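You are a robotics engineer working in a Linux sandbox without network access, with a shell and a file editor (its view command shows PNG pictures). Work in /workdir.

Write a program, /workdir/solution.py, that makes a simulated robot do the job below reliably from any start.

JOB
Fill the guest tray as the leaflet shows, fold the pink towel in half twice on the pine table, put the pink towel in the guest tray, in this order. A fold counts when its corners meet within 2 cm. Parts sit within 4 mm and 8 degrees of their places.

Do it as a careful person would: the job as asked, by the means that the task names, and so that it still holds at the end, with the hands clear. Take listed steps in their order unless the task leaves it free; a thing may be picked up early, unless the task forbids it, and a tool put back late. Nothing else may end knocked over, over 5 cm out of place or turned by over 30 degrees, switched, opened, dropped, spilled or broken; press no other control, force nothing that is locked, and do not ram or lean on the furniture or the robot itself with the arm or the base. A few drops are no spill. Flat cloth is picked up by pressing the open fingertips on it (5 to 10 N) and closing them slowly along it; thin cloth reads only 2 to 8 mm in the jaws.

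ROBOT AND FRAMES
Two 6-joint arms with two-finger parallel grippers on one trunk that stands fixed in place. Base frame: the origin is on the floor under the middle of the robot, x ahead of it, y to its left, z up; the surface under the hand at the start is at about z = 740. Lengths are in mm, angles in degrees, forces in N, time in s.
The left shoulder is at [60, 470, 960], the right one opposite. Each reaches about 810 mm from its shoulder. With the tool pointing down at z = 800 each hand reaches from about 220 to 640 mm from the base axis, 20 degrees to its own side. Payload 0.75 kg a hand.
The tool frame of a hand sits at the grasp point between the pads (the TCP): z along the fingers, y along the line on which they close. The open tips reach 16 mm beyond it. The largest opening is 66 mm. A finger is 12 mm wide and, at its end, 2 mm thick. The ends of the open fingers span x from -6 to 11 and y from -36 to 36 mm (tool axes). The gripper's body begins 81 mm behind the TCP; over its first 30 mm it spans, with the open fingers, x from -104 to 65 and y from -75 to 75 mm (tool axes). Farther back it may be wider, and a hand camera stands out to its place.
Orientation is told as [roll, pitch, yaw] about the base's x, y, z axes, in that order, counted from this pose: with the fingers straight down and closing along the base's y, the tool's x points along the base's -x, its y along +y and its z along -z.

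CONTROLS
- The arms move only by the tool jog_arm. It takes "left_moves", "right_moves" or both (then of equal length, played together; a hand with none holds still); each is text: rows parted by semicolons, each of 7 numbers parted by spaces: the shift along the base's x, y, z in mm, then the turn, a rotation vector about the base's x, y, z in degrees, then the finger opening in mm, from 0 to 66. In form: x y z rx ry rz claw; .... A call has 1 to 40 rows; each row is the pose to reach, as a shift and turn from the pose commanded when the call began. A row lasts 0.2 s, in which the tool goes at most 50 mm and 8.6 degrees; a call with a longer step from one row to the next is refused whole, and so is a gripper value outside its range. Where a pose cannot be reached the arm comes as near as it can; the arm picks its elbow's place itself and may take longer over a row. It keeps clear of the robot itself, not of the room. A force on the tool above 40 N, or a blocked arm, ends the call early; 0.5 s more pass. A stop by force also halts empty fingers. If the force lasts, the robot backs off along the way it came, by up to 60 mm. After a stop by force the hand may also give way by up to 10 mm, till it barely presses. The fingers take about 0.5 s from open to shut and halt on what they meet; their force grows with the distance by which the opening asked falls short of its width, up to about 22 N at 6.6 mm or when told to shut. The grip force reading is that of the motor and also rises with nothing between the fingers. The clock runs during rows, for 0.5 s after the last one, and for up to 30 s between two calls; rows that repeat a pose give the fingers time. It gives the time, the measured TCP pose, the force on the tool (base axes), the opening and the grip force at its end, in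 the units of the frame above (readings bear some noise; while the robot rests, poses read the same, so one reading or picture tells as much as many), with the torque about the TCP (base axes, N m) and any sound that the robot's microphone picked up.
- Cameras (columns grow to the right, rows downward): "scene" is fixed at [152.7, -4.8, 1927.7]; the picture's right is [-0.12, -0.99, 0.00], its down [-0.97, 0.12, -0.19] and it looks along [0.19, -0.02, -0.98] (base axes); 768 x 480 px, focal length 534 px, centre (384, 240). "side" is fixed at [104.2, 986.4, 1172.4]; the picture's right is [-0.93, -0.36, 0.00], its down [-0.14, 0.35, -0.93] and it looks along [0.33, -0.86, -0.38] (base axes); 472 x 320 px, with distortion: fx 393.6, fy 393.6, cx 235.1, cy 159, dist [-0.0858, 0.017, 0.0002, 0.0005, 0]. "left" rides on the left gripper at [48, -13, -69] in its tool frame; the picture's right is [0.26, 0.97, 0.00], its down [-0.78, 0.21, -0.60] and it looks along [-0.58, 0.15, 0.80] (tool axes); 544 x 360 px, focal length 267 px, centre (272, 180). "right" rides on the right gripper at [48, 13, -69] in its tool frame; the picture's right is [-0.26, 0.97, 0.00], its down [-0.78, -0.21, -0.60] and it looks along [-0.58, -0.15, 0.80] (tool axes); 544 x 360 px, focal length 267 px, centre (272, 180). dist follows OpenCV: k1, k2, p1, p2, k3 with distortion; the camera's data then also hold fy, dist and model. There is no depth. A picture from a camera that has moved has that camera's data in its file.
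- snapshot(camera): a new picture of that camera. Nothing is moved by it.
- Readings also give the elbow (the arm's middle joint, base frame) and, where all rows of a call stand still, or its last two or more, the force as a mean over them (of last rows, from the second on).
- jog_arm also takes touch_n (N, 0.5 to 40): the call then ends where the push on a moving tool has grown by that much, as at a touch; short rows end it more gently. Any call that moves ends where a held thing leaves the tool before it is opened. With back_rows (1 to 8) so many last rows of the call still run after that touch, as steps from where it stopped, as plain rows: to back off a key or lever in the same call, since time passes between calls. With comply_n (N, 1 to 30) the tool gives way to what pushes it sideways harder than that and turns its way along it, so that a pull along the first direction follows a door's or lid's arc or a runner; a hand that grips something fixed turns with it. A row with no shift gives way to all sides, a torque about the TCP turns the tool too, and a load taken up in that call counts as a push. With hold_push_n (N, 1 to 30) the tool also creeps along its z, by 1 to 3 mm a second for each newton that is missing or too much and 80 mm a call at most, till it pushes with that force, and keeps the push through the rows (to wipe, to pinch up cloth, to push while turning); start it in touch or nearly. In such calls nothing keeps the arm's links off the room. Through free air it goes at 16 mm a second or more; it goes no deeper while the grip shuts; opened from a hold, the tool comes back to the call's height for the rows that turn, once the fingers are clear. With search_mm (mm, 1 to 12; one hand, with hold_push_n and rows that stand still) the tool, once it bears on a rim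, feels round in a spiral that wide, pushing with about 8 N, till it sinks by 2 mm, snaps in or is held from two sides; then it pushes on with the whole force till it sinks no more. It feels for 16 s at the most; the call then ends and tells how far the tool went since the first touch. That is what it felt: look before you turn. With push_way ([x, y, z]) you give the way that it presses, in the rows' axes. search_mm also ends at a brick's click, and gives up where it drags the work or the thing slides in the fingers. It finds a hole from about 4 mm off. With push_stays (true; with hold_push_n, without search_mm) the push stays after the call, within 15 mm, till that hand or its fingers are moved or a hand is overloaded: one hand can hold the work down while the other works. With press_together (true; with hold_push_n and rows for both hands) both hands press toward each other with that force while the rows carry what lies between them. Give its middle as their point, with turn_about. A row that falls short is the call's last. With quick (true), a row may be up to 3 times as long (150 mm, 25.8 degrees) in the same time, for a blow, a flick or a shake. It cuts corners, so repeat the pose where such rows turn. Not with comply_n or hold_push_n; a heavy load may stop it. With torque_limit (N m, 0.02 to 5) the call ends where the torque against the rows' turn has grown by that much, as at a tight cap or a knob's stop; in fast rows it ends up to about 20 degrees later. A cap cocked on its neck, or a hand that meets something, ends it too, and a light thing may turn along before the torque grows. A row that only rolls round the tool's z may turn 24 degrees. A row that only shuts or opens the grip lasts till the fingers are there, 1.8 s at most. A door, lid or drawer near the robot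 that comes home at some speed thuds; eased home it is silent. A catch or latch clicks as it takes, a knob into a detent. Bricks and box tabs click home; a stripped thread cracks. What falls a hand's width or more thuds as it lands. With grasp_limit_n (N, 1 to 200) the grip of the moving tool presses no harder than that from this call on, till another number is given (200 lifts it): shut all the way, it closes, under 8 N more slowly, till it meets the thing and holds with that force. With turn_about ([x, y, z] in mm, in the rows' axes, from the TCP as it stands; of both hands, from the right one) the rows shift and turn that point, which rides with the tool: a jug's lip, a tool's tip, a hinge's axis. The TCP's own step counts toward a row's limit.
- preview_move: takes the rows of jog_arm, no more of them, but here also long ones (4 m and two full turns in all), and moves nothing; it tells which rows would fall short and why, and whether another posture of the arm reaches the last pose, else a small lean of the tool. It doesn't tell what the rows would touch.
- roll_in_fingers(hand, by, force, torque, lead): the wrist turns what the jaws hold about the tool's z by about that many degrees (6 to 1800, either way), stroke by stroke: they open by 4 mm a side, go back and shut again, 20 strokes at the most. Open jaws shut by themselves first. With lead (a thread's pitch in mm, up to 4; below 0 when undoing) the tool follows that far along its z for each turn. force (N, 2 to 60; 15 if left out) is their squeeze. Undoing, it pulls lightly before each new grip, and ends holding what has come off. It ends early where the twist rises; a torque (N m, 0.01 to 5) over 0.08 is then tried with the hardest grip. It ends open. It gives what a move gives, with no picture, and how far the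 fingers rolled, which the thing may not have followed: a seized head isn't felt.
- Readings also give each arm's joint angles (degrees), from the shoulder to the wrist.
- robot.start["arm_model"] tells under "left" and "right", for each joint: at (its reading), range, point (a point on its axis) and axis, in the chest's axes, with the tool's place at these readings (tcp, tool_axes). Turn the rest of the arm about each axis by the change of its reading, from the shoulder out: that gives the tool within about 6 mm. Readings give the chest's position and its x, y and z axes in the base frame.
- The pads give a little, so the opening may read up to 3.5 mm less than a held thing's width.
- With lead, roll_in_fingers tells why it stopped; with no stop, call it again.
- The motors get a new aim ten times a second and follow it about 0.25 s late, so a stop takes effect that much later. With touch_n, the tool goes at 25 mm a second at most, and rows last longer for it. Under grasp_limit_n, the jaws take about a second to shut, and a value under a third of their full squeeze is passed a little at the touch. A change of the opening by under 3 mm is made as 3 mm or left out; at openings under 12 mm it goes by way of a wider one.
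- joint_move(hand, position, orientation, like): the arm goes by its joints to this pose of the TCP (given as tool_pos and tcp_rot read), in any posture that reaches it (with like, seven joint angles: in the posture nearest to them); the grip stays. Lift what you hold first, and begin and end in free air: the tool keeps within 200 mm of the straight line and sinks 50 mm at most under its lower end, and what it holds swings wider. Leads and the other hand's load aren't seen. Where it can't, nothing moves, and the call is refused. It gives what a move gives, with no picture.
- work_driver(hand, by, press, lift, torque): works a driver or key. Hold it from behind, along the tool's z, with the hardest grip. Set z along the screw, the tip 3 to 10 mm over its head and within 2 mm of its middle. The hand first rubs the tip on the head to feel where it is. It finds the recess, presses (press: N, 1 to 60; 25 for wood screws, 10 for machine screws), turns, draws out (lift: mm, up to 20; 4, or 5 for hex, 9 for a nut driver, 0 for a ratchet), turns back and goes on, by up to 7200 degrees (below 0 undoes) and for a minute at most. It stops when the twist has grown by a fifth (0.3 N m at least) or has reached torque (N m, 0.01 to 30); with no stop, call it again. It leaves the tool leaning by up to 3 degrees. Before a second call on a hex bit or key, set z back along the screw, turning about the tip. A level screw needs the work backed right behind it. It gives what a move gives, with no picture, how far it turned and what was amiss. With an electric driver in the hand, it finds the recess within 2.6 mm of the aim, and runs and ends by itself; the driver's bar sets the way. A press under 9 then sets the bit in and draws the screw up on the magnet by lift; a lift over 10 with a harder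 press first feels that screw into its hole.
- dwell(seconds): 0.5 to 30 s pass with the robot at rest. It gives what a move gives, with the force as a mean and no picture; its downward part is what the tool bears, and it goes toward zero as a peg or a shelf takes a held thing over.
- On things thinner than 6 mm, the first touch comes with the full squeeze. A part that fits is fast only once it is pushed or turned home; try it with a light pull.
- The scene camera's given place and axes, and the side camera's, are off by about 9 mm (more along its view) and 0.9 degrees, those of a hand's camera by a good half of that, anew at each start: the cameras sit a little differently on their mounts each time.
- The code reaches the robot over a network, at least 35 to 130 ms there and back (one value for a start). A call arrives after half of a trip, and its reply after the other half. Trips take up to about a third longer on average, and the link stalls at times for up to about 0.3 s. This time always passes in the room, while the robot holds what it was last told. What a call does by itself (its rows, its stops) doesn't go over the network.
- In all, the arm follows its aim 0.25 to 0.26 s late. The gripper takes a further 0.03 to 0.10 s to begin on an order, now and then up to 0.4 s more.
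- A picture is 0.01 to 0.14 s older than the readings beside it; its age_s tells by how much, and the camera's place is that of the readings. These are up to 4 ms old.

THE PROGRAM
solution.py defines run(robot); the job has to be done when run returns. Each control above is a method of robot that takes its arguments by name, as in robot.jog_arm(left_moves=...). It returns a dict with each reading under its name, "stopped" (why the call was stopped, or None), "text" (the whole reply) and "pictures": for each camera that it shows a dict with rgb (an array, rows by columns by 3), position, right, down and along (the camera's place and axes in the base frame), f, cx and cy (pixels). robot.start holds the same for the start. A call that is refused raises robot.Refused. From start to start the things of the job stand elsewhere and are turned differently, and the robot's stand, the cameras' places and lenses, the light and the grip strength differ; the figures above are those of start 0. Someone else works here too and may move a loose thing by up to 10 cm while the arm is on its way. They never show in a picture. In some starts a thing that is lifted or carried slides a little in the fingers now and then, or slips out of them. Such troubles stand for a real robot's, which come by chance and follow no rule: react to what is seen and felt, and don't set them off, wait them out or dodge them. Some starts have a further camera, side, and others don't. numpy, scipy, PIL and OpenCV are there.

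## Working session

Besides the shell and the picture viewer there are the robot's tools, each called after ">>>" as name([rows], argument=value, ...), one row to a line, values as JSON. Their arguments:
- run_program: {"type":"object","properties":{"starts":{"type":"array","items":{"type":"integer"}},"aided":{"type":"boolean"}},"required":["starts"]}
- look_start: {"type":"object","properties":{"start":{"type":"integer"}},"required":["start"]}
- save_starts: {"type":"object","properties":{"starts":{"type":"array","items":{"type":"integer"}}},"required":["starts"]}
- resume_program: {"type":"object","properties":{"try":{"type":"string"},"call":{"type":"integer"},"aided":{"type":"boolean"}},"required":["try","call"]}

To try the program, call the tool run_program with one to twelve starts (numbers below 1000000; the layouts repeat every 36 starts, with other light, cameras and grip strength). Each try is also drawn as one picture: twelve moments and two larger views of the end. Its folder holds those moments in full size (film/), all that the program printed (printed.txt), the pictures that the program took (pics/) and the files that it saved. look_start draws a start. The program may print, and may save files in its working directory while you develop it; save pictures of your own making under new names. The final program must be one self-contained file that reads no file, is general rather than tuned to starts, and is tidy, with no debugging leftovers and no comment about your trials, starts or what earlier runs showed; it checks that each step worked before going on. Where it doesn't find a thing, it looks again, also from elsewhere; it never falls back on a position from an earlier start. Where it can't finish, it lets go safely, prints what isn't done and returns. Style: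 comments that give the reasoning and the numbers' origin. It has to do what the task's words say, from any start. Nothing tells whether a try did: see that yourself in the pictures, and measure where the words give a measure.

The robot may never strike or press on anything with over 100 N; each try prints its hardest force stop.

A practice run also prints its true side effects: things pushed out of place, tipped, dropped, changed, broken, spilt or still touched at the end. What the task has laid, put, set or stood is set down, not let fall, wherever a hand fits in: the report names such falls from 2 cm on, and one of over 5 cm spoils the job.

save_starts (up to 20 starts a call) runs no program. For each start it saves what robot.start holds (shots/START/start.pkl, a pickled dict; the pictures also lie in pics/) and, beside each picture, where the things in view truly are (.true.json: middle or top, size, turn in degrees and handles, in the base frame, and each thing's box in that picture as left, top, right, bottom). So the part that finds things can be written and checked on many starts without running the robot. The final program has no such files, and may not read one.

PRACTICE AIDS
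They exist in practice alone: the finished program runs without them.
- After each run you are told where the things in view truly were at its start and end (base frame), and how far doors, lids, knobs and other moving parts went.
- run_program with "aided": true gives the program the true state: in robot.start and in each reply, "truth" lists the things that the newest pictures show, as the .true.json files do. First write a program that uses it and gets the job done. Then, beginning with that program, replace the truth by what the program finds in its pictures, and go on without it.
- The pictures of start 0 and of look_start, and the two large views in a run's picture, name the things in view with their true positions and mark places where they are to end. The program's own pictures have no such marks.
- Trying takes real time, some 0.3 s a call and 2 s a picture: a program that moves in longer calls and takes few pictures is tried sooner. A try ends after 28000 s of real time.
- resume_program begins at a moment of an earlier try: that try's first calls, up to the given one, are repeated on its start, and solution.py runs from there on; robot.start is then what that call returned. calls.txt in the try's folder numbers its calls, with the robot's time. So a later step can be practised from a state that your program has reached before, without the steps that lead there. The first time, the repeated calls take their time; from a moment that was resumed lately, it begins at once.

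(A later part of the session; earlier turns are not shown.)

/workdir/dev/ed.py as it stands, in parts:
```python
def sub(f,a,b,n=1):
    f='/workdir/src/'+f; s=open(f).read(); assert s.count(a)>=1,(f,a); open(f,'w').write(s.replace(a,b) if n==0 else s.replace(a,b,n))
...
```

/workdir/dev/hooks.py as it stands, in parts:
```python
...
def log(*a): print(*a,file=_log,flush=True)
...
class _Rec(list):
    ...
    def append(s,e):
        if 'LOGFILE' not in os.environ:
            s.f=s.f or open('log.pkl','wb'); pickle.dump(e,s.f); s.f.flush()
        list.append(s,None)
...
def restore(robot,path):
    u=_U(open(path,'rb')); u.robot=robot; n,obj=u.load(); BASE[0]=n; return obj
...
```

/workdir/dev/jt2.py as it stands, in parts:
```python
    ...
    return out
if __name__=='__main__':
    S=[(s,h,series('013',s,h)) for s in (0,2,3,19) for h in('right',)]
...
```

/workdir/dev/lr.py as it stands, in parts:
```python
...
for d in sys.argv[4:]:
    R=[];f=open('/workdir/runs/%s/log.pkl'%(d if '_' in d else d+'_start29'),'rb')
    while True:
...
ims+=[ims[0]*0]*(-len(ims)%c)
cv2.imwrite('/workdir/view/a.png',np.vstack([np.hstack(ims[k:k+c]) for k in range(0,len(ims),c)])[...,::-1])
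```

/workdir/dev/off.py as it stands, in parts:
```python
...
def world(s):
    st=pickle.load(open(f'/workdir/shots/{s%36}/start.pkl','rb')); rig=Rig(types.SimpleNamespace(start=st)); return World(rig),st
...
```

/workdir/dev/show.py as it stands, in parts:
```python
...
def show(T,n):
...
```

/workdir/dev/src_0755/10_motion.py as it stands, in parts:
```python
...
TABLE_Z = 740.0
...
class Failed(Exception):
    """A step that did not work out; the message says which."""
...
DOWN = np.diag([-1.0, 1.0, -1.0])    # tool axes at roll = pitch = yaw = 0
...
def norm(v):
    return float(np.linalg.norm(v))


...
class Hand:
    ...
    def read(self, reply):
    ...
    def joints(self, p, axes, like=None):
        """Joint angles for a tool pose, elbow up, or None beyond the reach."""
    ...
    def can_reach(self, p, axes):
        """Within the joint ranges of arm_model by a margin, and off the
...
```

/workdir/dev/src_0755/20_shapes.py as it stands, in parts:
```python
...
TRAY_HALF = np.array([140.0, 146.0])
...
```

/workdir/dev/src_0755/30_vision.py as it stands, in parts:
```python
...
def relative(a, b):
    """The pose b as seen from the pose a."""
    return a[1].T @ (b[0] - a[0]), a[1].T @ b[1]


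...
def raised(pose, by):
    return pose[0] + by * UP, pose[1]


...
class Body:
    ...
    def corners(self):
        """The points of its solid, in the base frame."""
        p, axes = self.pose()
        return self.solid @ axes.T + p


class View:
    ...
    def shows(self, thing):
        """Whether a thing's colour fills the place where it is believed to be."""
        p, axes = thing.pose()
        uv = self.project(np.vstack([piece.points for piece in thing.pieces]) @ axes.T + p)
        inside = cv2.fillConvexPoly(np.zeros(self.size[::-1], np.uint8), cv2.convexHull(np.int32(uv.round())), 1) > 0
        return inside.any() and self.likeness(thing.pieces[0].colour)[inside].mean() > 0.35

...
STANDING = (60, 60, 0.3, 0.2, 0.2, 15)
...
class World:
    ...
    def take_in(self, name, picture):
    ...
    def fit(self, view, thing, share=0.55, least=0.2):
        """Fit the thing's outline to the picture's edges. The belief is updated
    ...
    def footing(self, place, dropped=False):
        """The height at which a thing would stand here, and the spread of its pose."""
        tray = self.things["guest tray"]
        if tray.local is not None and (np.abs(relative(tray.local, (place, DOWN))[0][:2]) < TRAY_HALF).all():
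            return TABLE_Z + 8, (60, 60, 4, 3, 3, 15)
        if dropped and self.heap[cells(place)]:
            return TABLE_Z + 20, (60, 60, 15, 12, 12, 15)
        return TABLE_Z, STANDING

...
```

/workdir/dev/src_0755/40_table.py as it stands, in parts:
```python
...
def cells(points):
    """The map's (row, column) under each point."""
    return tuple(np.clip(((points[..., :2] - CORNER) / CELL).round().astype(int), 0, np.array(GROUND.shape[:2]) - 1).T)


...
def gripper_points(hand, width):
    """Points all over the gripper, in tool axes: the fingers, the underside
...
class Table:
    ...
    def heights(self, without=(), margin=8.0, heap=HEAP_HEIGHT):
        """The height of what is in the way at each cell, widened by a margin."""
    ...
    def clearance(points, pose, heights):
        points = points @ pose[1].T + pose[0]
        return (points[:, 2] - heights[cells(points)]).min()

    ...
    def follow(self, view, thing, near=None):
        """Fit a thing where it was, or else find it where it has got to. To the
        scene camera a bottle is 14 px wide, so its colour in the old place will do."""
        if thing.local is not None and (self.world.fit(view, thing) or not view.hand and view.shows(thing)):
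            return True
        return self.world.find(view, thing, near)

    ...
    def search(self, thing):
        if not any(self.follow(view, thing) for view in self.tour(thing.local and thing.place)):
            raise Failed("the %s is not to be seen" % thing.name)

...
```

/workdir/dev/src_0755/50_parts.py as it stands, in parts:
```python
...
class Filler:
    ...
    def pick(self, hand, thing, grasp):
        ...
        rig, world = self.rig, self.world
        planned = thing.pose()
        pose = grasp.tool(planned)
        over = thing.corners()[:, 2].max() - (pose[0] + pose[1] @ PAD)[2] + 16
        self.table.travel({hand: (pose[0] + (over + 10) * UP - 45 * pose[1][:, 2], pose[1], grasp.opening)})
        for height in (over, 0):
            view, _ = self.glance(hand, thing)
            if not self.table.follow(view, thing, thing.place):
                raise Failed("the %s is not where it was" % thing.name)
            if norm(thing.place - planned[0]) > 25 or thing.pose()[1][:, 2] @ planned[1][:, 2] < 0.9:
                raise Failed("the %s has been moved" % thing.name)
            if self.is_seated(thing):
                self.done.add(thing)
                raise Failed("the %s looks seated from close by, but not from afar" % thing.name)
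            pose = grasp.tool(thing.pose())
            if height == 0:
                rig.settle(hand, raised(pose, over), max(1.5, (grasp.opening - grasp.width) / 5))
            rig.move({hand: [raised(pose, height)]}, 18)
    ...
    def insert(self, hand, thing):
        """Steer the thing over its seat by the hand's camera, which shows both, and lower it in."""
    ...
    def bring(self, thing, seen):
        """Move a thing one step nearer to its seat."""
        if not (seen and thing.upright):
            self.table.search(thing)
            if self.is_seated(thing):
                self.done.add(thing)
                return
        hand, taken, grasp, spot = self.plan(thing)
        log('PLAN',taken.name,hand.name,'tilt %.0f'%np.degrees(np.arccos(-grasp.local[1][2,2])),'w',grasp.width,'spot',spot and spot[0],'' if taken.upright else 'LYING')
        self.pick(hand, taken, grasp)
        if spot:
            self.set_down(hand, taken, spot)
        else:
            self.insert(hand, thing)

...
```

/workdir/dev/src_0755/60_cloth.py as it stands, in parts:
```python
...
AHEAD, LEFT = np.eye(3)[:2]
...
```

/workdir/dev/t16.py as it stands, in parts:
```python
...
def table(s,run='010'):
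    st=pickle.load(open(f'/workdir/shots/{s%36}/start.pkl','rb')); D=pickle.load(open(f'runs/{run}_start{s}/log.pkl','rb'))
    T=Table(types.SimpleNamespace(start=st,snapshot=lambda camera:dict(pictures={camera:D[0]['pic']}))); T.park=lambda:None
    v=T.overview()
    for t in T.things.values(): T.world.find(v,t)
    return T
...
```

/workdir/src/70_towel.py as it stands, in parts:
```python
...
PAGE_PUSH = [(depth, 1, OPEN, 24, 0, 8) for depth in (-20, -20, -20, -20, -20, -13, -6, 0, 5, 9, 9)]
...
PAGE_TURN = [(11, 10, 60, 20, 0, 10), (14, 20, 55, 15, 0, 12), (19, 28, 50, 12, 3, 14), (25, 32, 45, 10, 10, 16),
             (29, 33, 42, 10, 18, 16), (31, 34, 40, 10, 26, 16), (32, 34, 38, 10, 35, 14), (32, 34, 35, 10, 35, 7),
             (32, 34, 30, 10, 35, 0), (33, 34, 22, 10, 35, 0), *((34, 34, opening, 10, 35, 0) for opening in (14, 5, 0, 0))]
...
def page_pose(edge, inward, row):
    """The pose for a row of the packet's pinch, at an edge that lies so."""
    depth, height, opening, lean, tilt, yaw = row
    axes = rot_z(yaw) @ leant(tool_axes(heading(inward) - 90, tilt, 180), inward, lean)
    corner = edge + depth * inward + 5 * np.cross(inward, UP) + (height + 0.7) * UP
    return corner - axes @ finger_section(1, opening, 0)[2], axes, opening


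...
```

```bash
cd /workdir; cat > dev/pk.py <<'E'
# pk.py RUNDIR scale cols idx... : recorded pictures -> view/a.png
import pickle,cv2,numpy as np,sys
def load(d):
    R=[];f=open('/workdir/runs/%s/log.pkl'%d,'rb')
    while True:
        try:R.append(pickle.load(f))
        except EOFError:return R
if __name__=='__main__':
    R=load(sys.argv[1]);k=float(sys.argv[2]);c=int(sys.argv[3]);ims=[]
    for n in sys.argv[4:]:
        r=R[int(n)];im=r['pic']['rgb']
        if r['cam']=='scene': im=im[110:380,130:538]
        ims.append(cv2.putText(cv2.resize(im,(int(544*k),int(360*k)),interpolation=cv2.INTER_CUBIC),n,(2,16),0,.6,(0,0,255),2))
    ims+=[ims[0]*0]*(-len(ims)%c)
    cv2.imwrite('/workdir/view/a.png',np.vstack([np.hstack(ims[k:k+c]) for k in range(0,len(ims),c)])[...,::-1])
E
python3 dev/pk.py 078_start109 1 3 12 13 14 15 17 19; sed -n 1,44p runs/078_start109/log.txt | cut -c1-150; sed -n 69,110p runs/078_start109/log.txt | cut -c1-150
```

```text
LOOK 0 scene t=5.7 call 4
   fit guest tray True 219/236/236 chi 0.0 sd 0.16 err [ 13.6 -10.4  -0. ] yaw -0.3 tilt 0.0/0
   fit soap dish True 41/41/41 chi 0.1 sd 0.15 err [11.8 -7.5 -0. ] yaw -0.4 tilt 0.0/0
   fit guest soap True 64/64/64 chi 0.8 sd 0.32 err [13.7 -9.3  0. ] yaw 0.4 tilt 0.0/0
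   fit tumbler True 44/44/49 chi 3.5 sd 0.25 err [14.2 -8.6 -0.3] tilt 0.0/0
   fit guest shampoo False 10/26/26 chi 0.5 sd 0.28 
LOOK 1 left t=11.1 call 6
   fit fingers True 135/138/138 chi 2.3 sd 0.16 
   fit guest soap True 70/70/70 chi 4.1 sd 0.24 err [16.7 -3.8 -0. ] yaw 0.7 tilt 0.0/0
   fit tumbler True 41/46/66 chi 6.6 sd 0.34 err [15.4  1.2 -0.2] tilt 0.0/0
LOOK 2 right t=11.1 call 7
   fit fingers True 123/140/140 chi 1.9 sd 0.24 
   fit guest tray True 285/285/306 chi 3.3 sd 0.20 err [ 5.   1.8 -0. ] yaw -0.5 tilt 0.0/0
LOOK 3 left t=15.5 call 9
   fit soap dish True 68/70/70 chi 1.1 sd 0.16 err [ 7.1 10.  -0. ] yaw -0.7 tilt 0.0/0
   fit guest soap True 64/70/70 chi 1.1 sd 0.33 err [10.2  9.9 -0. ] yaw -0.6 tilt 0.1/0
   fit tumbler False 20/26/70 chi 3.4 sd 0.29 
LOOK 4 right t=15.5 call 10
   fit guest tray True 266/267/305 chi 4.4 sd 0.22 err [2.7 2.7 0. ] yaw -0.3 tilt 0.0/0
LOOK 5 left t=18.5 call 12
   fit guest soap True 33/39/70 chi 1.0 sd 0.27 err [ 5.1  9.6 -0. ] yaw -0.2 tilt 0.1/0
LOOK 6 right t=18.5 call 13
   fit guest tray True 297/313/338 chi 0.7 sd 0.24 err [3.  2.7 0. ] yaw -0.1 tilt 0.0/0
LOOK 7 left t=22.1 call 15
   fit guest tray True 108/122/132 chi 4.0 sd 0.22 err [2.  2.7 0. ] yaw 0.1 tilt 0.0/0
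   fit guest soap True 70/70/70 chi 3.3 sd 0.22 err [-0.8  7.4 -0. ] yaw 0.4 tilt 0.1/0
   fit tumbler True 43/49/49 chi 2.0 sd 0.35 err [ 1.   3.8 -0.2] tilt 0.0/0
LOOK 8 right t=22.1 call 16
   fit guest tray True 298/307/319 chi 1.3 sd 0.27 err [ 3.3  2.6 -0. ] yaw 0.3 tilt 0.1/0
   fit guest soap True 27/32/42 chi 2.8 sd 0.45 err [-1.2  8.8 -0.1] yaw 0.4 tilt 0.1/0
   fit tumbler True 27/31/31 chi 4.2 sd 0.29 err [ 0.9  4.4 -0. ] tilt 0.0/0
LOOK 9 left t=25.3 call 18
   fit guest soap True 29/36/70 chi 3.9 sd 0.32 err [-1.1  7.8 -0.2] yaw 0.4 tilt 0.1/0
   fit tumbler True 43/47/47 chi 1.1 sd 0.29 err [ 0.6  4.4 -0. ] tilt 0.1/0
LOOK 10 right t=25.3 call 19
   fit guest tray True 273/280/297 chi 1.9 sd 0.22 err [ 3.   2.2 -0. ] yaw 0.4 tilt 0.1/0
LOOK 11 scene t=28.5 call 21
   fit guest tray True 219/236/236 chi 0.1 sd 0.18 err [ 3.   2.1 -0. ] yaw 0.4 tilt 0.1/0
   fit soap dish True 41/41/41 chi 0.2 sd 0.14 err [-3.7  5.3 -0. ] yaw 0.0 tilt 0.0/0
   fit guest soap True 63/63/63 chi 0.9 sd 0.35 err [-1.5  7.3 -0.2] yaw 0.5 tilt 0.1/0
   fit tumbler True 40/40/43 chi 3.5 sd 0.24 err [ 0.8  3.8 -0. ] tilt 0.1/0
   fit guest shampoo False 9/25/25 chi 0.0 sd 0.38 
   fit guest shampoo False 13/28/28 chi 1.0 sd 0.41 
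PLAN soap dish left tilt 16 w 56 spot [308.  32. 740.] 
LOOK 18 scene t=55.4 call 35
   fit guest tray True 215/232/236 chi 0.0 sd 0.17 err [ 2.1  1.8 -0. ] yaw 0.3 tilt 0.1/0
   fit guest soap True 63/63/63 chi 0.8 sd 0.36 err [-1.9  6.7 -0.2] yaw 0.5 tilt 0.2/0
   fit tumbler True 41/41/43 chi 3.5 sd 0.22 err [ 0.3  3.5 -0. ] tilt 0.1/0
   fit guest shampoo False 9/25/25 chi 0.0 sd 0.40 
   fit guest shampoo False 11/27/27 chi 0.3 sd 0.33 
PLAN soap dish left tilt 16 w 56 spot [316.  72. 740.] 
LOOK 19 left t=61.3 call 37
   fit soap dish False 26/43/43 chi 0.0 sd 0.38 
   fit soap dish False 21/38/40 chi 0.0 sd 0.07 
FAILED the soap dish is not where it was
LOOK 20 scene t=64.2 call 39
   fit guest tray True 216/233/236 chi 0.0 sd 0.17 err [ 2.1  1.7 -0. ] yaw 0.3 tilt 0.1/0
   fit guest soap True 63/63/63 chi 0.8 sd 0.36 err [-1.7  6.6 -0.2] yaw 0.5 tilt 0.2/0
   fit tumbler True 40/41/43 chi 3.4 sd 0.23 err [ 0.4  3.5 -0. ] tilt 0.1/0
   fit guest shampoo False 12/26/26 chi 0.1 sd 0.56 
   fit guest shampoo False 12/28/28 chi 0.2 sd 0.40 
PLAN soap dish left tilt 16 w 56 spot [316.  72. 740.] 
LOOK 21 left t=69.7 call 41
   fit soap dish False 22/37/41 chi 0.0 sd 0.06 
   fit soap dish False 24/42/42 chi 0.1 sd 0.28 
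FAILED the soap dish is not where it was
LOOK 22 scene t=72.9 call 43
   fit guest tray True 219/236/236 chi 0.0 sd 0.18 err [ 2.2  1.7 -0. ] yaw 0.3 tilt 0.1/0
   fit guest soap True 63/63/63 chi 0.8 sd 0.35 err [-1.6  6.6 -0.2] yaw 0.5 tilt 0.2/0
   fit tumbler True 40/41/43 chi 3.4 sd 0.21 err [ 0.5  3.5 -0. ] tilt 0.1/0
   fit guest shampoo False 11/26/26 chi 0.1 sd 0.55 
   fit guest shampoo False 13/28/28 chi 0.5 sd 0.45 
PLAN soap dish left tilt 16 w 56 spot [308.  32. 740.] 
LOOK 23 left t=78.9 call 45
   fit soap dish False 16/32/32 chi 0.1 sd 0.21 
   fit soap dish False 27/44/44 chi 0.1 sd 0.41 
FAILED the soap dish is not where it was
LOOK 24 scene t=81.9 call 47
   fit guest tray True 216/233/236 chi 0.0 sd 0.17 err [ 2.3  1.6 -0. ] yaw 0.3 tilt 0.0/0
   fit guest soap True 63/63/63 chi 0.8 sd 0.35 err [-1.5  6.5 -0.2] yaw 0.5 tilt 0.2/0
   fit tumbler True 39/41/43 chi 3.2 sd 0.22 err [ 0.6  3.4 -0. ] tilt 0.1/0
   fit guest shampoo False 11/26/26 chi 0.1 sd 0.53 
   fit guest shampoo False 13/28/28 chi 1.2 sd 0.51 
PLAN soap dish left tilt 16 w 56 spot [308.  32. 740.] 
LOOK 25 left t=87.7 call 49
   fit soap dish False 23/47/47 chi 0.0 sd 0.18 
```

View /workdir/view/a.png

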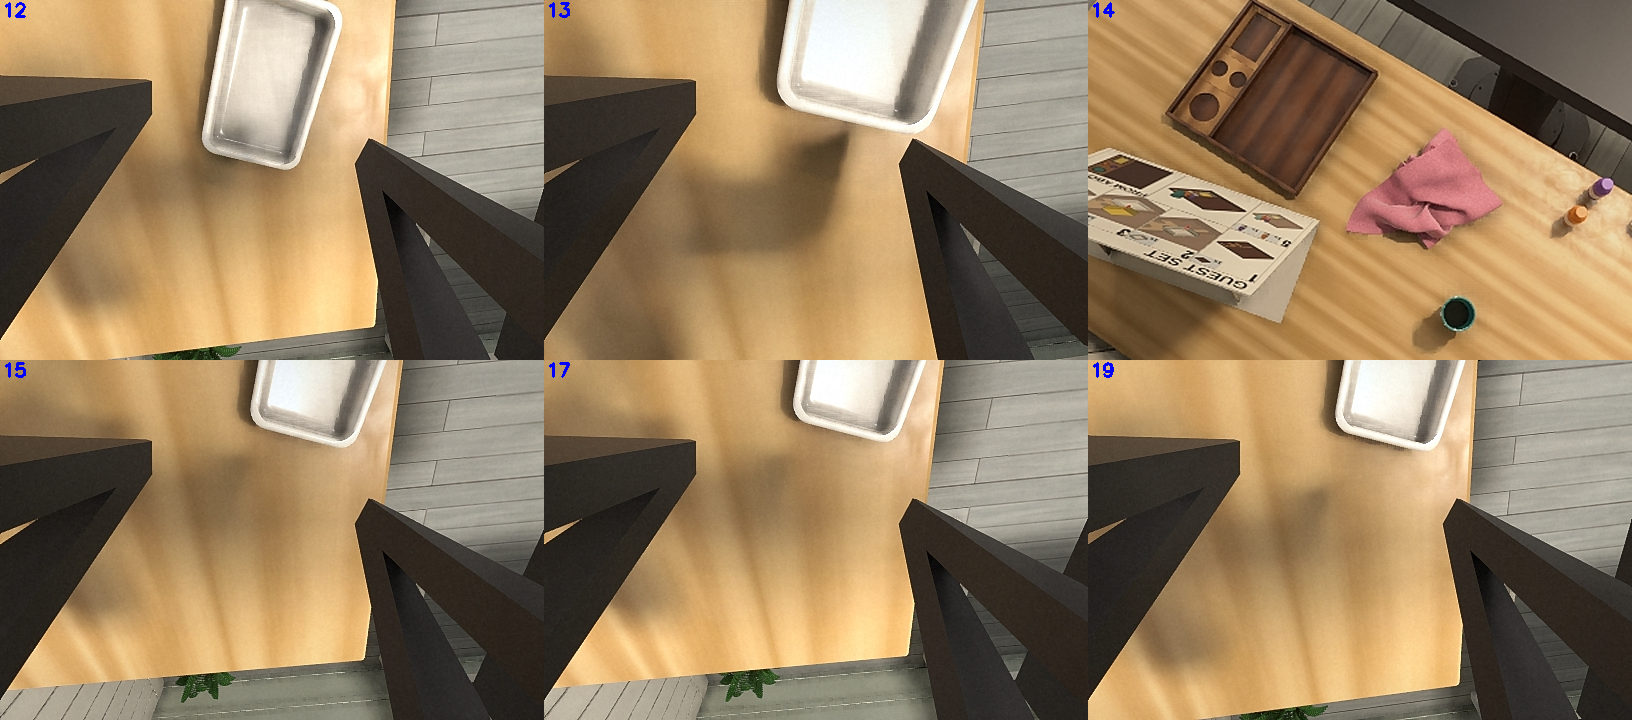

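```bash
cd /workdir; python3 - <<'E'
import sys; sys.path.insert(0,'dev')
from pk import load
import cv2,numpy as np
R=load('078_start109'); a=R[14]['pic']['rgb']
R2=load('078_start112'); print(len(R2),[(n,r['cam']) for n,r in enumerate(R2)][20:45])
b=[r for r in R2 if r['cam']=='scene'][-1]; print([t for t in b['truth'] if t['name'] in('guest soap','guest tray','soap dish')])
cv2.imwrite('view/a.png',np.hstack([a,b['pic']['rgb']])[...,::-1])
E
grep -n -A25 "STOP" runs/078_start112/log.txt | cut -c1-160
```

```text
46 [(20, 'right'), (21, 'right'), (22, 'right'), (23, 'right'), (24, 'right'), (25, 'scene'), (26, 'left'), (27, 'left'), (28, 'left'), (29, 'left'), (30, 'left'), (31, 'scene'), (32, 'right'), (33, 'right'), (34, 'right'), (35, 'scene'), (36, 'scene'), (37, 'scene'), (38, 'scene'), (39, 'scene'), (40, 'scene'), (41, 'scene'), (42, 'scene'), (43, 'scene'), (44, 'scene')]
[{'name': 'soap dish', 'centre': [318.0, -380.0, 755.0], 'size': [56.0, 85.0, 20.0], 'yaw': -90.0, 'tilt': 0, 'foot_top_z': [745.0, 765.0]}, {'name': 'guest soap', 'centre': [284.0, -165.0, 776.0], 'size': [40.0, 66.0, 24.0], 'yaw': 131.0, 'tilt': 0, 'foot_top_z': [764.0, 788.0]}, {'name': 'guest tray', 'top': [395.0, -238.0, 745.0], 'size': [184.0, 266.0], 'yaw': -90.0}]
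150:STOP stopped in row 1 (right hand): the held thing left the tool; the commanded pose is now the measured one
151-FAILED the guest soap has slipped
152-LOOK 35 scene t=182.5 call 132
153-   fit guest tray True 178/179/252 chi 0.1 sd 0.17 err [-5.5 -0.4  0.1] yaw -0.2 tilt 0.3/0
154-   fit soap dish True 43/43/43 chi 0.0 sd 0.17 err [-5.9 -0.  -0.3] yaw -0.5 tilt 0.5/0
155-   fit guest soap True 59/64/64 chi 3.5 sd 0.31 err [ -0.6  -2.7 -15.4] yaw -0.1 tilt 1.5/0
156-   fit tumbler True 31/31/31 chi 2.3 sd 0.25 err [-4.  -0.3 -0.2] tilt 0.1/0
157-   fit guest shampoo True 23/23/23 chi 0.0 sd 0.26 err [-3.4  1.1 -0.5] tilt 0.1/0
158-   fit guest lotion True 23/23/23 chi 0.3 sd 0.19 err [-3.6  1.1 -0.3] tilt 0.1/0
159-FAILED no way was found to take it to the tray
160-LOOK 36 scene t=182.5 call 133
161-   fit guest tray True 179/180/252 chi 0.1 sd 0.17 err [-5.6 -0.4  0.1] yaw -0.2 tilt 0.3/0
162-   fit soap dish True 43/43/43 chi 0.0 sd 0.17 err [-5.9 -0.  -0.3] yaw -0.6 tilt 0.6/0
163-   fit guest soap True 59/64/64 chi 3.3 sd 0.33 err [ -0.8  -2.6 -14.8] yaw -0.4 tilt 2.5/0
164-   fit tumbler True 31/31/31 chi 2.2 sd 0.25 err [-4.  -0.3 -0.2] tilt 0.1/0
165-   fit guest shampoo True 23/23/23 chi 0.0 sd 0.28 err [-3.4  1.  -0.5] tilt 0.1/0
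166-   fit guest lotion True 23/23/23 chi 0.3 sd 0.19 err [-3.6  1.1 -0.3] tilt 0.1/0
167-FAILED no way was found to take it to the tray
168-LOOK 37 scene t=182.5 call 134
169-   fit guest tray True 179/180/252 chi 0.1 sd 0.17 err [-5.6 -0.4  0.1] yaw -0.2 tilt 0.3/0
170-   fit soap dish True 43/43/43 chi 0.0 sd 0.17 err [-5.9  0.  -0.3] yaw -0.6 tilt 0.6/0
171-   fit guest soap True 59/64/64 chi 3.1 sd 0.33 err [ -0.9  -2.5 -14.2] yaw -0.6 tilt 2.9/0
172-   fit tumbler True 31/31/31 chi 2.1 sd 0.26 err [-4.  -0.4 -0.2] tilt 0.1/0
173-   fit guest shampoo True 23/23/23 chi 0.0 sd 0.28 err [-3.4  1.  -0.5] tilt 0.1/0
174-   fit guest lotion True 23/23/23 chi 0.3 sd 0.19 err [-3.6  1.  -0.3] tilt 0.1/0
175-FAILED no way was found to take it to the tray
```

View /workdir/view/a.png

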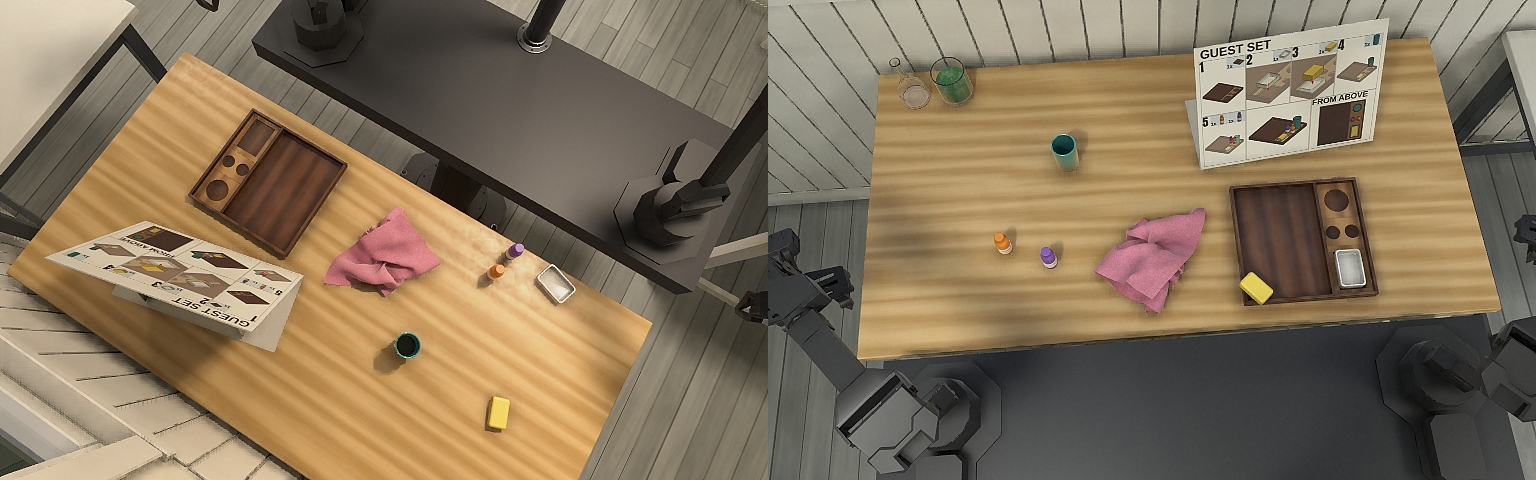

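```bash
cd /workdir; cp -r src dev/src_0845; python3 - <<'E'
exec(open('/workdir/dev/ed.py').read())
sub('src/40_table.py','''        if thing.local is not None and (self.world.fit(view, thing) or not view.hand and view.shows(thing)):
            return True''','''        bottle = thing.pieces[0].colour in ("orange", "purple")
        if thing.local is not None and (self.world.fit(view, thing) or bottle and not view.hand and view.shows(thing)):
            return True''')
sub('src/50_parts.py','''                raise Failed("the %s is not where it was" % thing.name)
            if norm(thing.place - planned''','''                thing.local = None
                raise Failed("the %s is not where it was" % thing.name)
            if norm(thing.place - planned''')
sub('src/30_vision.py','''        if tray.local is not None and (np.abs(relative(tray.local, (place, DOWN))[0][:2]) < TRAY_HALF).all():
            return TABLE_Z + 8, (60, 60, 4, 3, 3, 15)
        if dropped and self.heap[cells(place)]:
            return TABLE_Z + 20, (60, 60, 15, 12, 12, 15)
        return TABLE_Z, STANDING''','''        outside = np.inf if tray.local is None else (np.abs(relative(tray.local, (place, DOWN))[0][:2]) - TRAY_HALF).max()
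        # What has fallen may lie askew on the towel or across a wall of the tray.
        if dropped and (self.heap[cells(place)] or outside < 20):
            return TABLE_Z + 17, (60, 60, 15, 12, 12, 15)
        if outside < 0:
            return TABLE_Z + 8, (60, 60, 4, 3, 3, 15)
        return TABLE_Z, STANDING''')
sub('src/50_parts.py','''        if not (seen and thing.upright):
            self.table.search(thing)''','''        if thing.dropped or not (seen and thing.upright):
            self.table.search(thing)''')
E
cat dev/fs.py; python3 dev/fs.py 078; for s in 100 103 106 115 118 121 124 127 130 133; do echo == $s; grep -h "FILLED\|CHECKPOINT f\|closed \[" runs/078_start$s/log.txt | grep -B1 "fold2_\|FILLED\|flat_" | tr '\n' ' ' | cut -c1-420; echo; done
```

```text
# fs.py RUN: fold statistics per start
import sys,re,glob
for d in sorted(glob.glob('/workdir/runs/%s_start*'%sys.argv[1]),key=lambda d:int(d.split('start')[1])):
    out=''
    for l in open(d+'/log.txt'):
        if l.startswith('STEP folds 1'): m=re.search(r'pairs (.*?\]) (.*?\])',l); out+=' |1 '+((m[1]+m[2]).replace(' ','') if m else '?')
        if l.startswith(('STEP folds 2','DONE','STEP folds 3')): m=re.search(r'stack .*?\] (.*\]\]) max (\d+)',l); out+=' |%s '%(l[11] if l[0]=='S' else 'E')+(m[1].replace(' ','')[1:-1].replace('],[','][')+' '+m[2] if m else '?')
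    print(d.split('start')[1],out)
100  |1 [0,0,6][2,-21,13] |2 [-1,0,6][3,-10,12][1,1,23] 11 |E [-2,23,6][10,7,10][-8,24,19] 25
103  |1 [5,-2,4][-5,-17,6] |2 [3,-3,5][-8,-10,12][-2,3,18] 14 |E [7,-7,3][3,-17,7][-3,-3,18] 17
106  |1 [3,-1,6][14,-22,15] |2 [1,0,6][21,-2,20][1,-2,27] 21 |E [7,-1,9][-7,1,20][21,1,26] 28
109 
112 
115  |1 [6,-4,4][8,-20,6] |2 [4,-4,4][-12,6,16][-4,12,21] 19
118  |1 [3,-5,4][-2,-24,7] |2 [2,-4,5][-8,-7,11][-4,-3,21] 11
121  |1 [-4,-5,5][-10,-15,6] |2 [-4,-7,6][-1,-22,8][2,-6,22] 22 |E [-4,-7,6][-1,-22,8][2,-6,22] 22
124  |1 [0,0,6][-4,-9,14] |2 [-1,-2,5][-8,-12,10][0,1,25] 15 |E [-3,39,0][10,12,0][1,12,16] 39
127  |1 [3,-5,4][-5,-17,6] |2 [1,-5,5][-9,-17,14][-10,-5,20] 19 |E [9,29,0][20,21,5][-9,19,10] 30
130  |1 [-1,-4,6][-5,-16,6] |2 [-5,-4,5][-10,-20,9][5,2,20] 27 |E [-5,-18,2][-4,9,5][-1,-4,28] 27
133  |1 [4,-7,6][-3,-19,7] |2 [-1,-6,6][-7,-7,14][1,2,23] 12 |E [7,-5,4][1,-14,10][2,0,22] 14
== 100
CHECKPOINT filled call 368 t 486.9 FILLED 486.9 --   closed [(6.3, 34, 6)] CHECKPOINT flat_2 call 478 t 764.9 --   closed [(5.5, 29, 6)] CHECKPOINT fold2_4 call 518 t 833.8 

== 103
CHECKPOINT filled call 335 t 430.1 FILLED 430.1 --   closed [(3.5, 40, 3)] CHECKPOINT flat_3 call 466 t 751.3 --   closed [(6.6, 27, 6)] CHECKPOINT fold2_5 call 506 t 818.7 

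== 106
CHECKPOINT filled call 340 t 434.3 FILLED 434.3 --   closed [(7.0, 32, 7)] CHECKPOINT flat_2 call 432 t 657.0 --   closed [(7.7, 26, 5)] CHECKPOINT fold2_4 call 472 t 723.5 

== 115
CHECKPOINT filled call 350 t 443.4 FILLED 443.4 --   closed [(4.0, 41, 1)] CHECKPOINT flat_1 call 396 t 551.4 --   closed [(8.9, 25, 4)] CHECKPOINT fold2_3 call 436 t 617.8 

== 118
CHECKPOINT filled call 347 t 443.7 FILLED 443.7 --   closed [(5.5, 41, 2)] CHECKPOINT flat_1 call 413 t 606.5 --   closed [(7.5, 27, 5)] CHECKPOINT fold2_3 call 453 t 674.2 

== 121
CHECKPOINT filled call 373 t 524.7 FILLED 524.7 --   closed [(5.2, 38, 2)] CHECKPOINT flat_1 call 419 t 635.0 --   closed [(4.4, 29, 5)] CHECKPOINT fold2_3 call 459 t 705.6 

== 124
CHECKPOINT filled call 346 t 441.8 FILLED 441.8 --   closed [(6.5, 33, 8)] CHECKPOINT flat_3 call 511 t 846.7 --   closed [(4.3, 30, 6)] CHECKPOINT fold2_5 call 551 t 912.4 

== 127
CHECKPOINT filled call 323 t 399.2 FILLED 399.2 --   closed [(5.9, 41, 4)] CHECKPOINT flat_1 call 369 t 507.1 --   closed [(3.8, 30, 8)] CHECKPOINT fold2_3 call 409 t 573.6 

== 130
CHECKPOINT filled call 314 t 399.1 FILLED 399.1 --   closed [(2.8, 41, 3)] CHECKPOINT flat_1 call 360 t 508.2 --   closed [(4.4, 29, 6)] CHECKPOINT fold2_3 call 400 t 575.2 

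== 133
CHECKPOINT filled call 349 t 462.5 FILLED 462.5 --   closed [(5.7, 40, 3)] CHECKPOINT flat_1 call 395 t 576.4 --   closed [(7.2, 28, 6)] CHECKPOINT fold2_3 call 435 t 646.3 
Traceback (most recent call last):
  File "<stdin>", line 2, in <module>
  File "<string>", line 2, in sub
FileNotFoundError: [Errno 2] No such file or directory: '/workdir/src/src/40_table.py'
```

```bash
cd /workdir; python3 - <<'E'
exec(open('/workdir/dev/ed.py').read())
sub('40_table.py','''        if thing.local is not None and (self.world.fit(view, thing) or not view.hand and view.shows(thing)):
            return True''','''        bottle = thing.pieces[0].colour in ("orange", "purple")
        if thing.local is not None and (self.world.fit(view, thing) or bottle and not view.hand and view.shows(thing)):
            return True''')
sub('50_parts.py','''                raise Failed("the %s is not where it was" % thing.name)
            if norm(thing.place - planned''','''                thing.local = None
                raise Failed("the %s is not where it was" % thing.name)
            if norm(thing.place - planned''')
sub('30_vision.py','''        if tray.local is not None and (np.abs(relative(tray.local, (place, DOWN))[0][:2]) < TRAY_HALF).all():
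            return TABLE_Z + 8, (60, 60, 4, 3, 3, 15)
        if dropped and self.heap[cells(place)]:
            return TABLE_Z + 20, (60, 60, 15, 12, 12, 15)
        return TABLE_Z, STANDING''','''        outside = np.inf if tray.local is None else (np.abs(relative(tray.local, (place, DOWN))[0][:2]) - TRAY_HALF).max()
        # What has fallen may lie askew on the towel or across a wall of the tray.
        if dropped and (self.heap[cells(place)] or outside < 20):
            return TABLE_Z + 17, (60, 60, 15, 12, 12, 15)
        if outside < 0:
            return TABLE_Z + 8, (60, 60, 4, 3, 3, 15)
        return TABLE_Z, STANDING''')
sub('50_parts.py','''        if not (seen and thing.upright):
            self.table.search(thing)''','''        if thing.dropped or not (seen and thing.upright):
            self.table.search(thing)''')
E
grep -A12 "CHECKPOINT fold1_" runs/078_start103/log.txt | cut -c1-200;  grep -A40 "CHECKPOINT fold2_" runs/078_start103/log.txt | cut -c1-200; cat dev/lq.py | head -30
```

```text
CHECKPOINT fold1_4 call 491 t 789.8
  plan left cost 16 [(14, [0, 24, 125, 26, 32, -22]), (5, [55, 63, 44, -2, 77, 58])]
LOOK 104 left t=795.2 call 493
  inspect left 2 [-0.8  0.8  0. ] err [[-8, -5, -11], [-3, -7, -7]]
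LOOK 105 left t=798.7 call 495
  inspect left 2 [-0.1  3.8  0. ] err [[-3, 0, -3], [2, 17, -9]]
  plan left cost 15 [(14, [0, 24, 125, 26, 33, -23]), (5, [55, 62, 44, -2, 76, 58])]
  closed [(6.6, 27, 6)]
FILM 106 t806 ([[342, -7, 751], [336, -5, 747], [336, 423, 746], [329, 412, 752]], 0.51) L [387. 405. 778.] 4.5 R [ 229. -632. 1019.] 43.7
pinched t806 open 0.51 pairs [6, -2, 4] [-7, -11, 6] [4.5, 43.7]
  landed [ 0.9 -1.5  6.2] 4.2
LOOK 107 scene t=818.7 call 506
   fit guest tray True 82/84/301 chi 0.0 sd 0.16 err [-3.3 -3.5  0.2] yaw -0.2 tilt 0.0/0
CHECKPOINT fold2_5 call 506 t 818.7
TRIAL {'tilt': 32, 'mid': 30, 'push': 12, 'aside': 48, 'h': 29} [336, -10, 3] [[3, -3, 5], [-8, -10, 12], [-2, 3, 18]] max 14
LOOK 108 right t=826.2 call 508
  inspect right 2 [-5.4  3.   0. ] err [[-12, -10, -8], [-9, -13, -3], [-7, -16, -21], [-1, -3, -15]]
LOOK 109 scene t=826.2 call 509
   fit guest tray False 36/41/301 chi 0.1 sd 0.14 
  pushed rim 4 dz 1.5
FILM 110 t838 ([[340, 16, 786], [334, 13, 771], [337, 25, 796], [343, 15, 806]], 0.24) L [ 232.  632. 1020.] 44.4 R [363.  18. 781.] 8.7
  closed 8.7  [334, 13, 31] [[6, 3, 15], [9, 2, 35], [3, 12, 25]] max 12
FILM 111 t840 ([[340, 39, 839], [334, 37, 824], [337, 48, 849], [343, 37, 858]], 0.21) L [ 232.  632. 1020.] 44.4 R [362.  42. 834.] 8.6
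  lifted 8.6  [334, 37, 84] [[6, 2, 15], [9, 0, 34], [3, 11, 25]] max 13
FILM 112 t848 ([[334, 191, 992], [331, 196, 977], [331, 191, 1004], [343, 180, 1009]], 0.11) L [ 232.  632. 1020.] 44.4 R [357. 198. 997.] 8.4
  hang 8.4  [331, 196, 237] [[3, -5, 15], [12, -16, 32], [0, -5, 27]] max 20
  quick 8.4
FILM 113 t853 ([[333, 37, 787], [328, 34, 770], [332, 45, 797], [343, 38, 807]], 0.22) L [ 232.  633. 1020.] 44.4 R [356.  39. 782.] 8.4
  laid 8.4  [328, 34, 30] [[5, 3, 17], [15, 4, 37], [4, 11, 27]] max 16
FILM 114 t862 ([[339, 7, 746], [332, 14, 743], [329, 11, 761], [335, -3, 750]], 0.25) L [ 232.  633. 1020.] 44.4 R [315. -10. 834.] 66.0
  end 66.0  [332, 14, 3] [[7, -7, 3], [3, -17, 7], [-3, -3, 18]] max 17
LOOK 115 scene t=866.5 call 531
  after [332, 14, 3] [[7, -7, 3], [3, -17, 7], [-3, -3, 18]] max 17
TRIAL {'tilt': 44, 'mid': 30, 'push': 12, 'aside': 48, 'h': 36} [332, 14, 3] [[7, -7, 3], [3, -17, 7], [-3, -3, 18]] max 17
LOOK 116 right t=874.1 call 533
  inspect right 2 [-9.4  0.3  0. ] err [[-15, -14, -6], [-8, -21, -3], [-5, -18, -21], [-11, -4, -10]]
LOOK 117 scene t=874.1 call 534
   fit guest tray False 41/43/301 chi 0.1 sd 0.14 
  FAILED the folded towel lies out of the right hand's reach
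LOOK 118 scene t=885.5 call 536
  after [332, 14, 3] [[7, -7, 3], [3, -17, 7], [-3, -3, 18]] max 17
TRIAL {'tilt': 44, 'mid': 30, 'push': 12, 'aside': 62, 'h': 36} [332, 14, 3] [[7, -7, 3], [3, -17, 7], [-3, -3, 18]] max 17
LOOK 119 right t=893.1 call 538
  inspect right 2 [-9.4  0.5  0. ] err [[-14, -14, -6], [-7, -21, -3], [-4, -18, -21], [-10, -4, -10]]
LOOK 120 scene t=893.1 call 539
   fit guest tray False 43/45/301 chi 0.1 sd 0.15 
  FAILED the folded towel lies out of the right hand's reach
LOOK 121 scene t=904.5 call 541
  after [332, 14, 3] [[7, -7, 3], [3, -17, 7], [-3, -3, 18]] max 17
TRIAL {'tilt': 44, 'mid': 30, 'push': 12, 'aside': 62, 'h': 29} [332, 14, 3] [[7, -7, 3], [3, -17, 7], [-3, -3, 18]] max 17
LOOK 122 right t=912.2 call 543
  inspect right 2 [-9.6  0.8  0. ] err [[-15, -14, -6], [-8, -21, -3], [-5, -18, -21], [-11, -4, -10]]
LOOK 123 scene t=912.2 call 544
   fit guest tray False 41/43/301 chi 0.1 sd 0.15 
# lq.py RUNDIR cam [scale cols]: whole pictures of a hand camera, upright -> view/a.png
import pickle,cv2,numpy as np,sys
R=[];f=open('/workdir/runs/%s/log.pkl'%sys.argv[1],'rb')
while True:
    try:R.append(pickle.load(f))
    except EOFError:break
k=float(sys.argv[3]) if len(sys.argv)>3 else 2; c=int(sys.argv[4]) if len(sys.argv)>4 else 3
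ims=[cv2.putText(cv2.resize(np.uint8(255*(r['pic']['rgb'][10:210,150:410][::-1,::-1]/255.)**.7),None,fx=k,fy=k,interpolation=cv2.INTER_CUBIC),str(n),(2,14),0,.55,(0,0,255),2) for n,r in enumerate(R) if r['cam']==sys.argv[2]]
ims+=[ims[0]*0]*(-len(ims)%c)
cv2.imwrite('/workdir/view/a.png',np.vstack([np.hstack(ims[k:k+c]) for k in range(0,len(ims),c)])[...,::-1])
```

```bash
cd /workdir; cat > dev/pc.py <<'E'
# pictures of the packet's corner: the look after each TRIAL line; truth stack as caption
import sys,re,glob,cv2,numpy as np
sys.path.insert(0,'/workdir/dev'); from pk import load
ims=[]
for d in sorted(glob.glob('/workdir/runs/%s_start*'%sys.argv[1])):
    L=open(d+'/log.txt').read().split('\n'); R=None; n=0
    for k,l in enumerate(L):
        if l.startswith('CHECKPOINT fold2_'):
            R=R or load(d.split('/')[-1]); i=int([m for m in L[k:] if m.startswith('LOOK')][0].split()[1])
            im=R[i]['pic']['rgb'][20:200,170:400][::-1,::-1]
            im=cv2.resize(np.uint8(255*(im/255.)**.8),None,fx=2,fy=2,interpolation=cv2.INTER_CUBIC)
            ims.append(cv2.putText(im,d[-3:]+re.search(r'\[\[.*\]\]',L[k+1])[0].replace(' ',''),(2,14),0,.55,(0,0,255),2))
c=4; ims+=[ims[0]*0]*(-len(ims)%c)
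cv2.imwrite('/workdir/view/a.png',np.vstack([np.hstack(ims[k:k+c]) for k in range(0,len(ims),c)])[...,::-1])
E
python3 dev/pc.py 078
```

```text
(no output)
```

View /workdir/view/a.png

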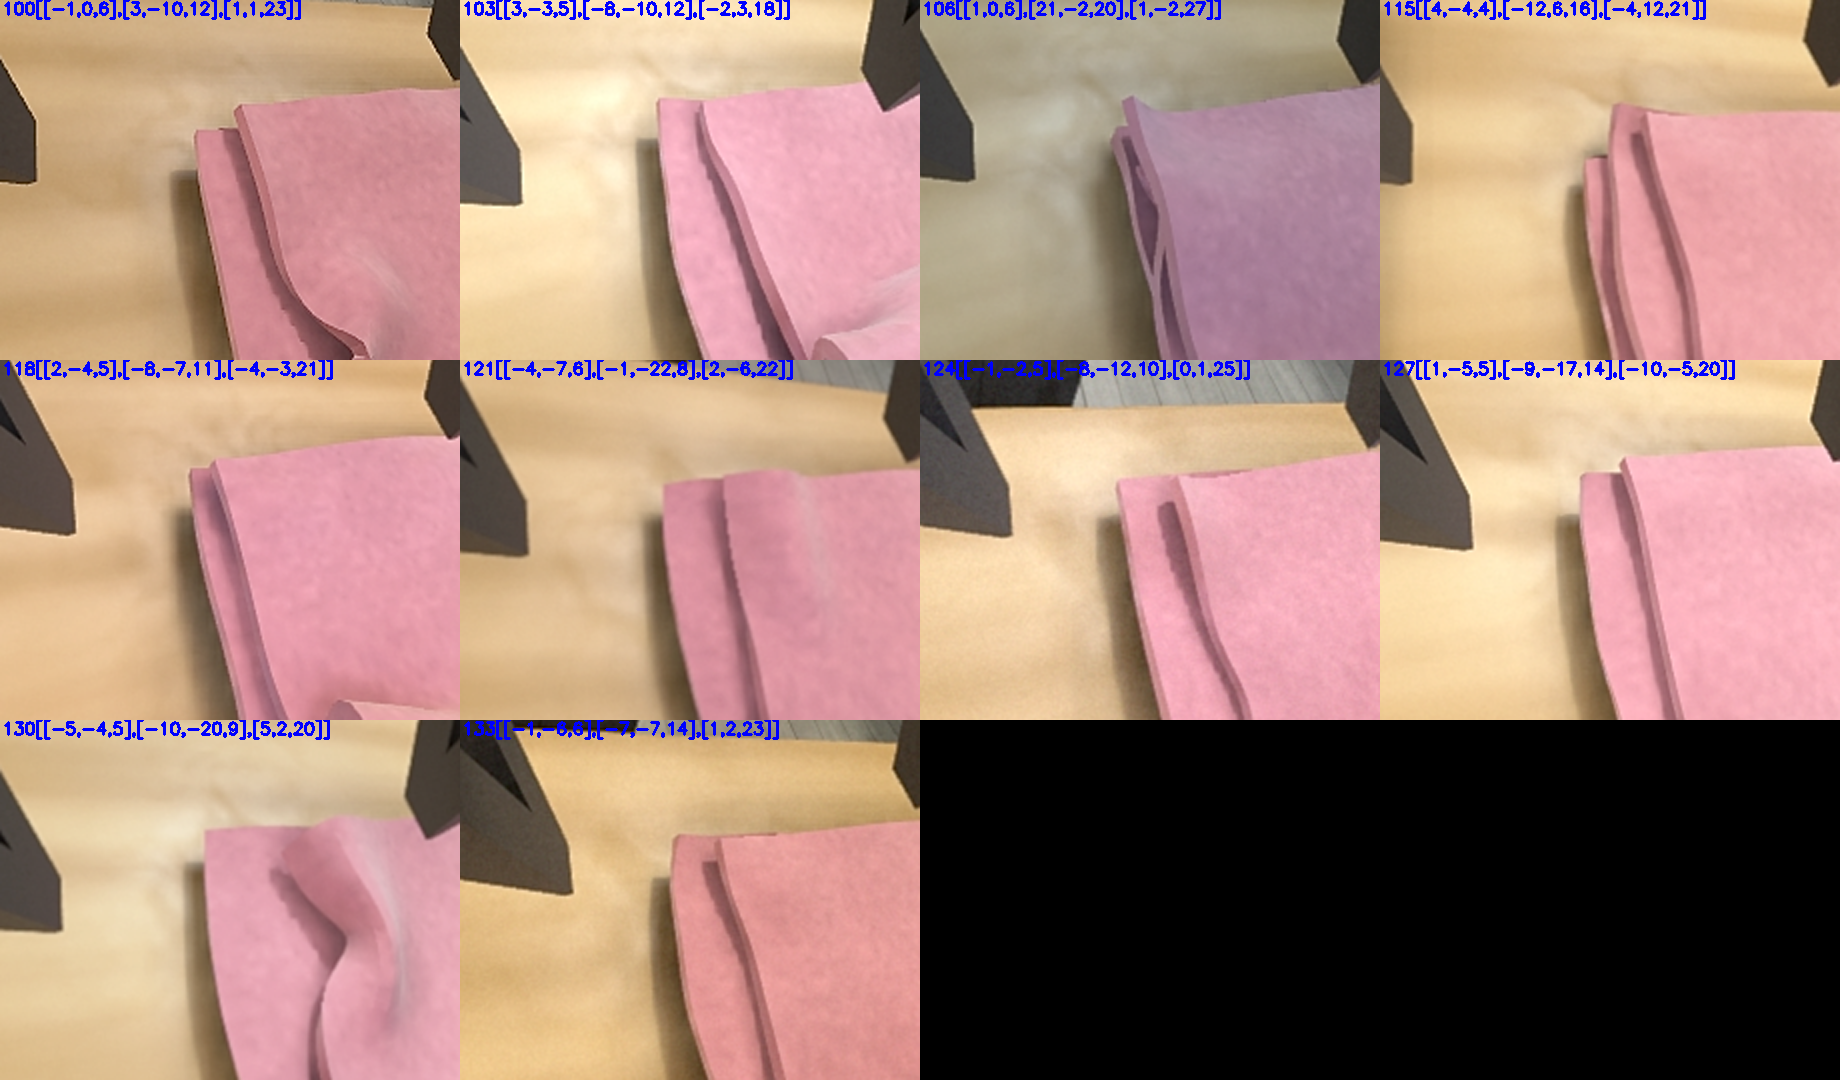

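```bash
cd /workdir; cat dev/build.sh; cat > dev/off.py <<'E'
# offline helper: load the dev build and checkpoints
import os,sys,glob,re,types
os.environ['LOGFILE']='/dev/null'
os.system('cd /workdir; cat src/*.py dev/hooks.py dev/show.py > /tmp/devsol.py')
exec(compile(open('/tmp/devsol.py').read(),'/tmp/devsol.py','exec'))
sys.path.insert(0,'/workdir/dev'); from pk import load
class Dummy: Refused=RuntimeError; start={}
def ck(path): return restore(Dummy(),path)
def view_of(F,r):
    h=F.world.cameras[r['cam']].holder
    if h: h.q=r['q'].copy(); h.width=r['width']
    return F.world.take_in(r['cam'],r['pic'])
def tc(r):
    for t in r['truth'] or []:
        if t['name']=='pink towel' and 'own_corners' in t: return np.array(t['own_corners'])
E
cat > dev/t35.py <<'E'
exec(open('/workdir/dev/off.py').read())
for d in sorted(glob.glob('runs/078_start*/ck_fold2*')):
    F=ck(d); R=F.rig.right; H=F.table.heights(heap=0); out=[]
    for y in (-30,-15,0):
        edge=np.array([390,y,740.]); 
        for row in (PAGE_PUSH[0],PAGE_TURN[1]):
            p=page_pose(edge,LEFT,row); q=R.joints(*p[:2])
            out.append('%d%d %3.0f'%(R.can_reach(*p[:2]),R.can_reach(*raised(p,40)),F.table.clearance(gripper_points(R,p[2]),raised(p,1),H)))
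    print(d[9:17],'tray y %.0f'%F.table.tray.corners()[:,1].max(),out,np.int32(q))
E
python3 dev/t35.py
```

```text
#!/bin/bash
# build.sh [dev files appended after hooks]
cd /workdir; if [ $# -gt 0 ]; then cat src/*.py dev/hooks.py dev/show.py "$@" > solution.py; else cat src/*.py > solution.py; fi; python3 -m py_compile solution.py
start100 tray y -142 ['11   2', '11  21', '11   2', '11  21', '11   2', '11  21'] [  53   57   51   12   61 -143]
start103 tray y -192 ['11   2', '11  21', '11   2', '11  21', '11   2', '11  21'] [  53   56   52   12   60 -143]
start106 tray y -182 ['11   2', '11  21', '11   2', '11  21', '11   2', '11  21'] [  53   55   55   12   59 -144]
start115 tray y -83 ['11  -5', '11  21', '11   2', '11  21', '11   2', '11  21'] [  53   55   56   12   59 -143]
start118 tray y -137 ['11   2', '11  21', '11   2', '11  21', '11   2', '11  21'] [  53   55   55   12   59 -143]
start121 tray y -236 ['11   2', '11  21', '11   2', '11  21', '11   2', '11  21'] [  53   55   54   12   60 -143]
start124 tray y -241 ['11   2', '11  21', '11   2', '11  21', '11   2', '11  21'] [  53   56   52   12   61 -143]
start127 tray y -141 ['11   2', '11  21', '11   2', '11  21', '11   2', '11  21'] [  53   56   52   12   61 -143]
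start130 tray y -187 ['11   2', '11  21', '11   2', '11  21', '11   2', '11  21'] [  53   55   55   12   60 -144]
start133 tray y -244 ['11   2', '11  21', '11   2', '11  21', '11   2', '11  21'] [  54   55   54   12   60 -143]
```

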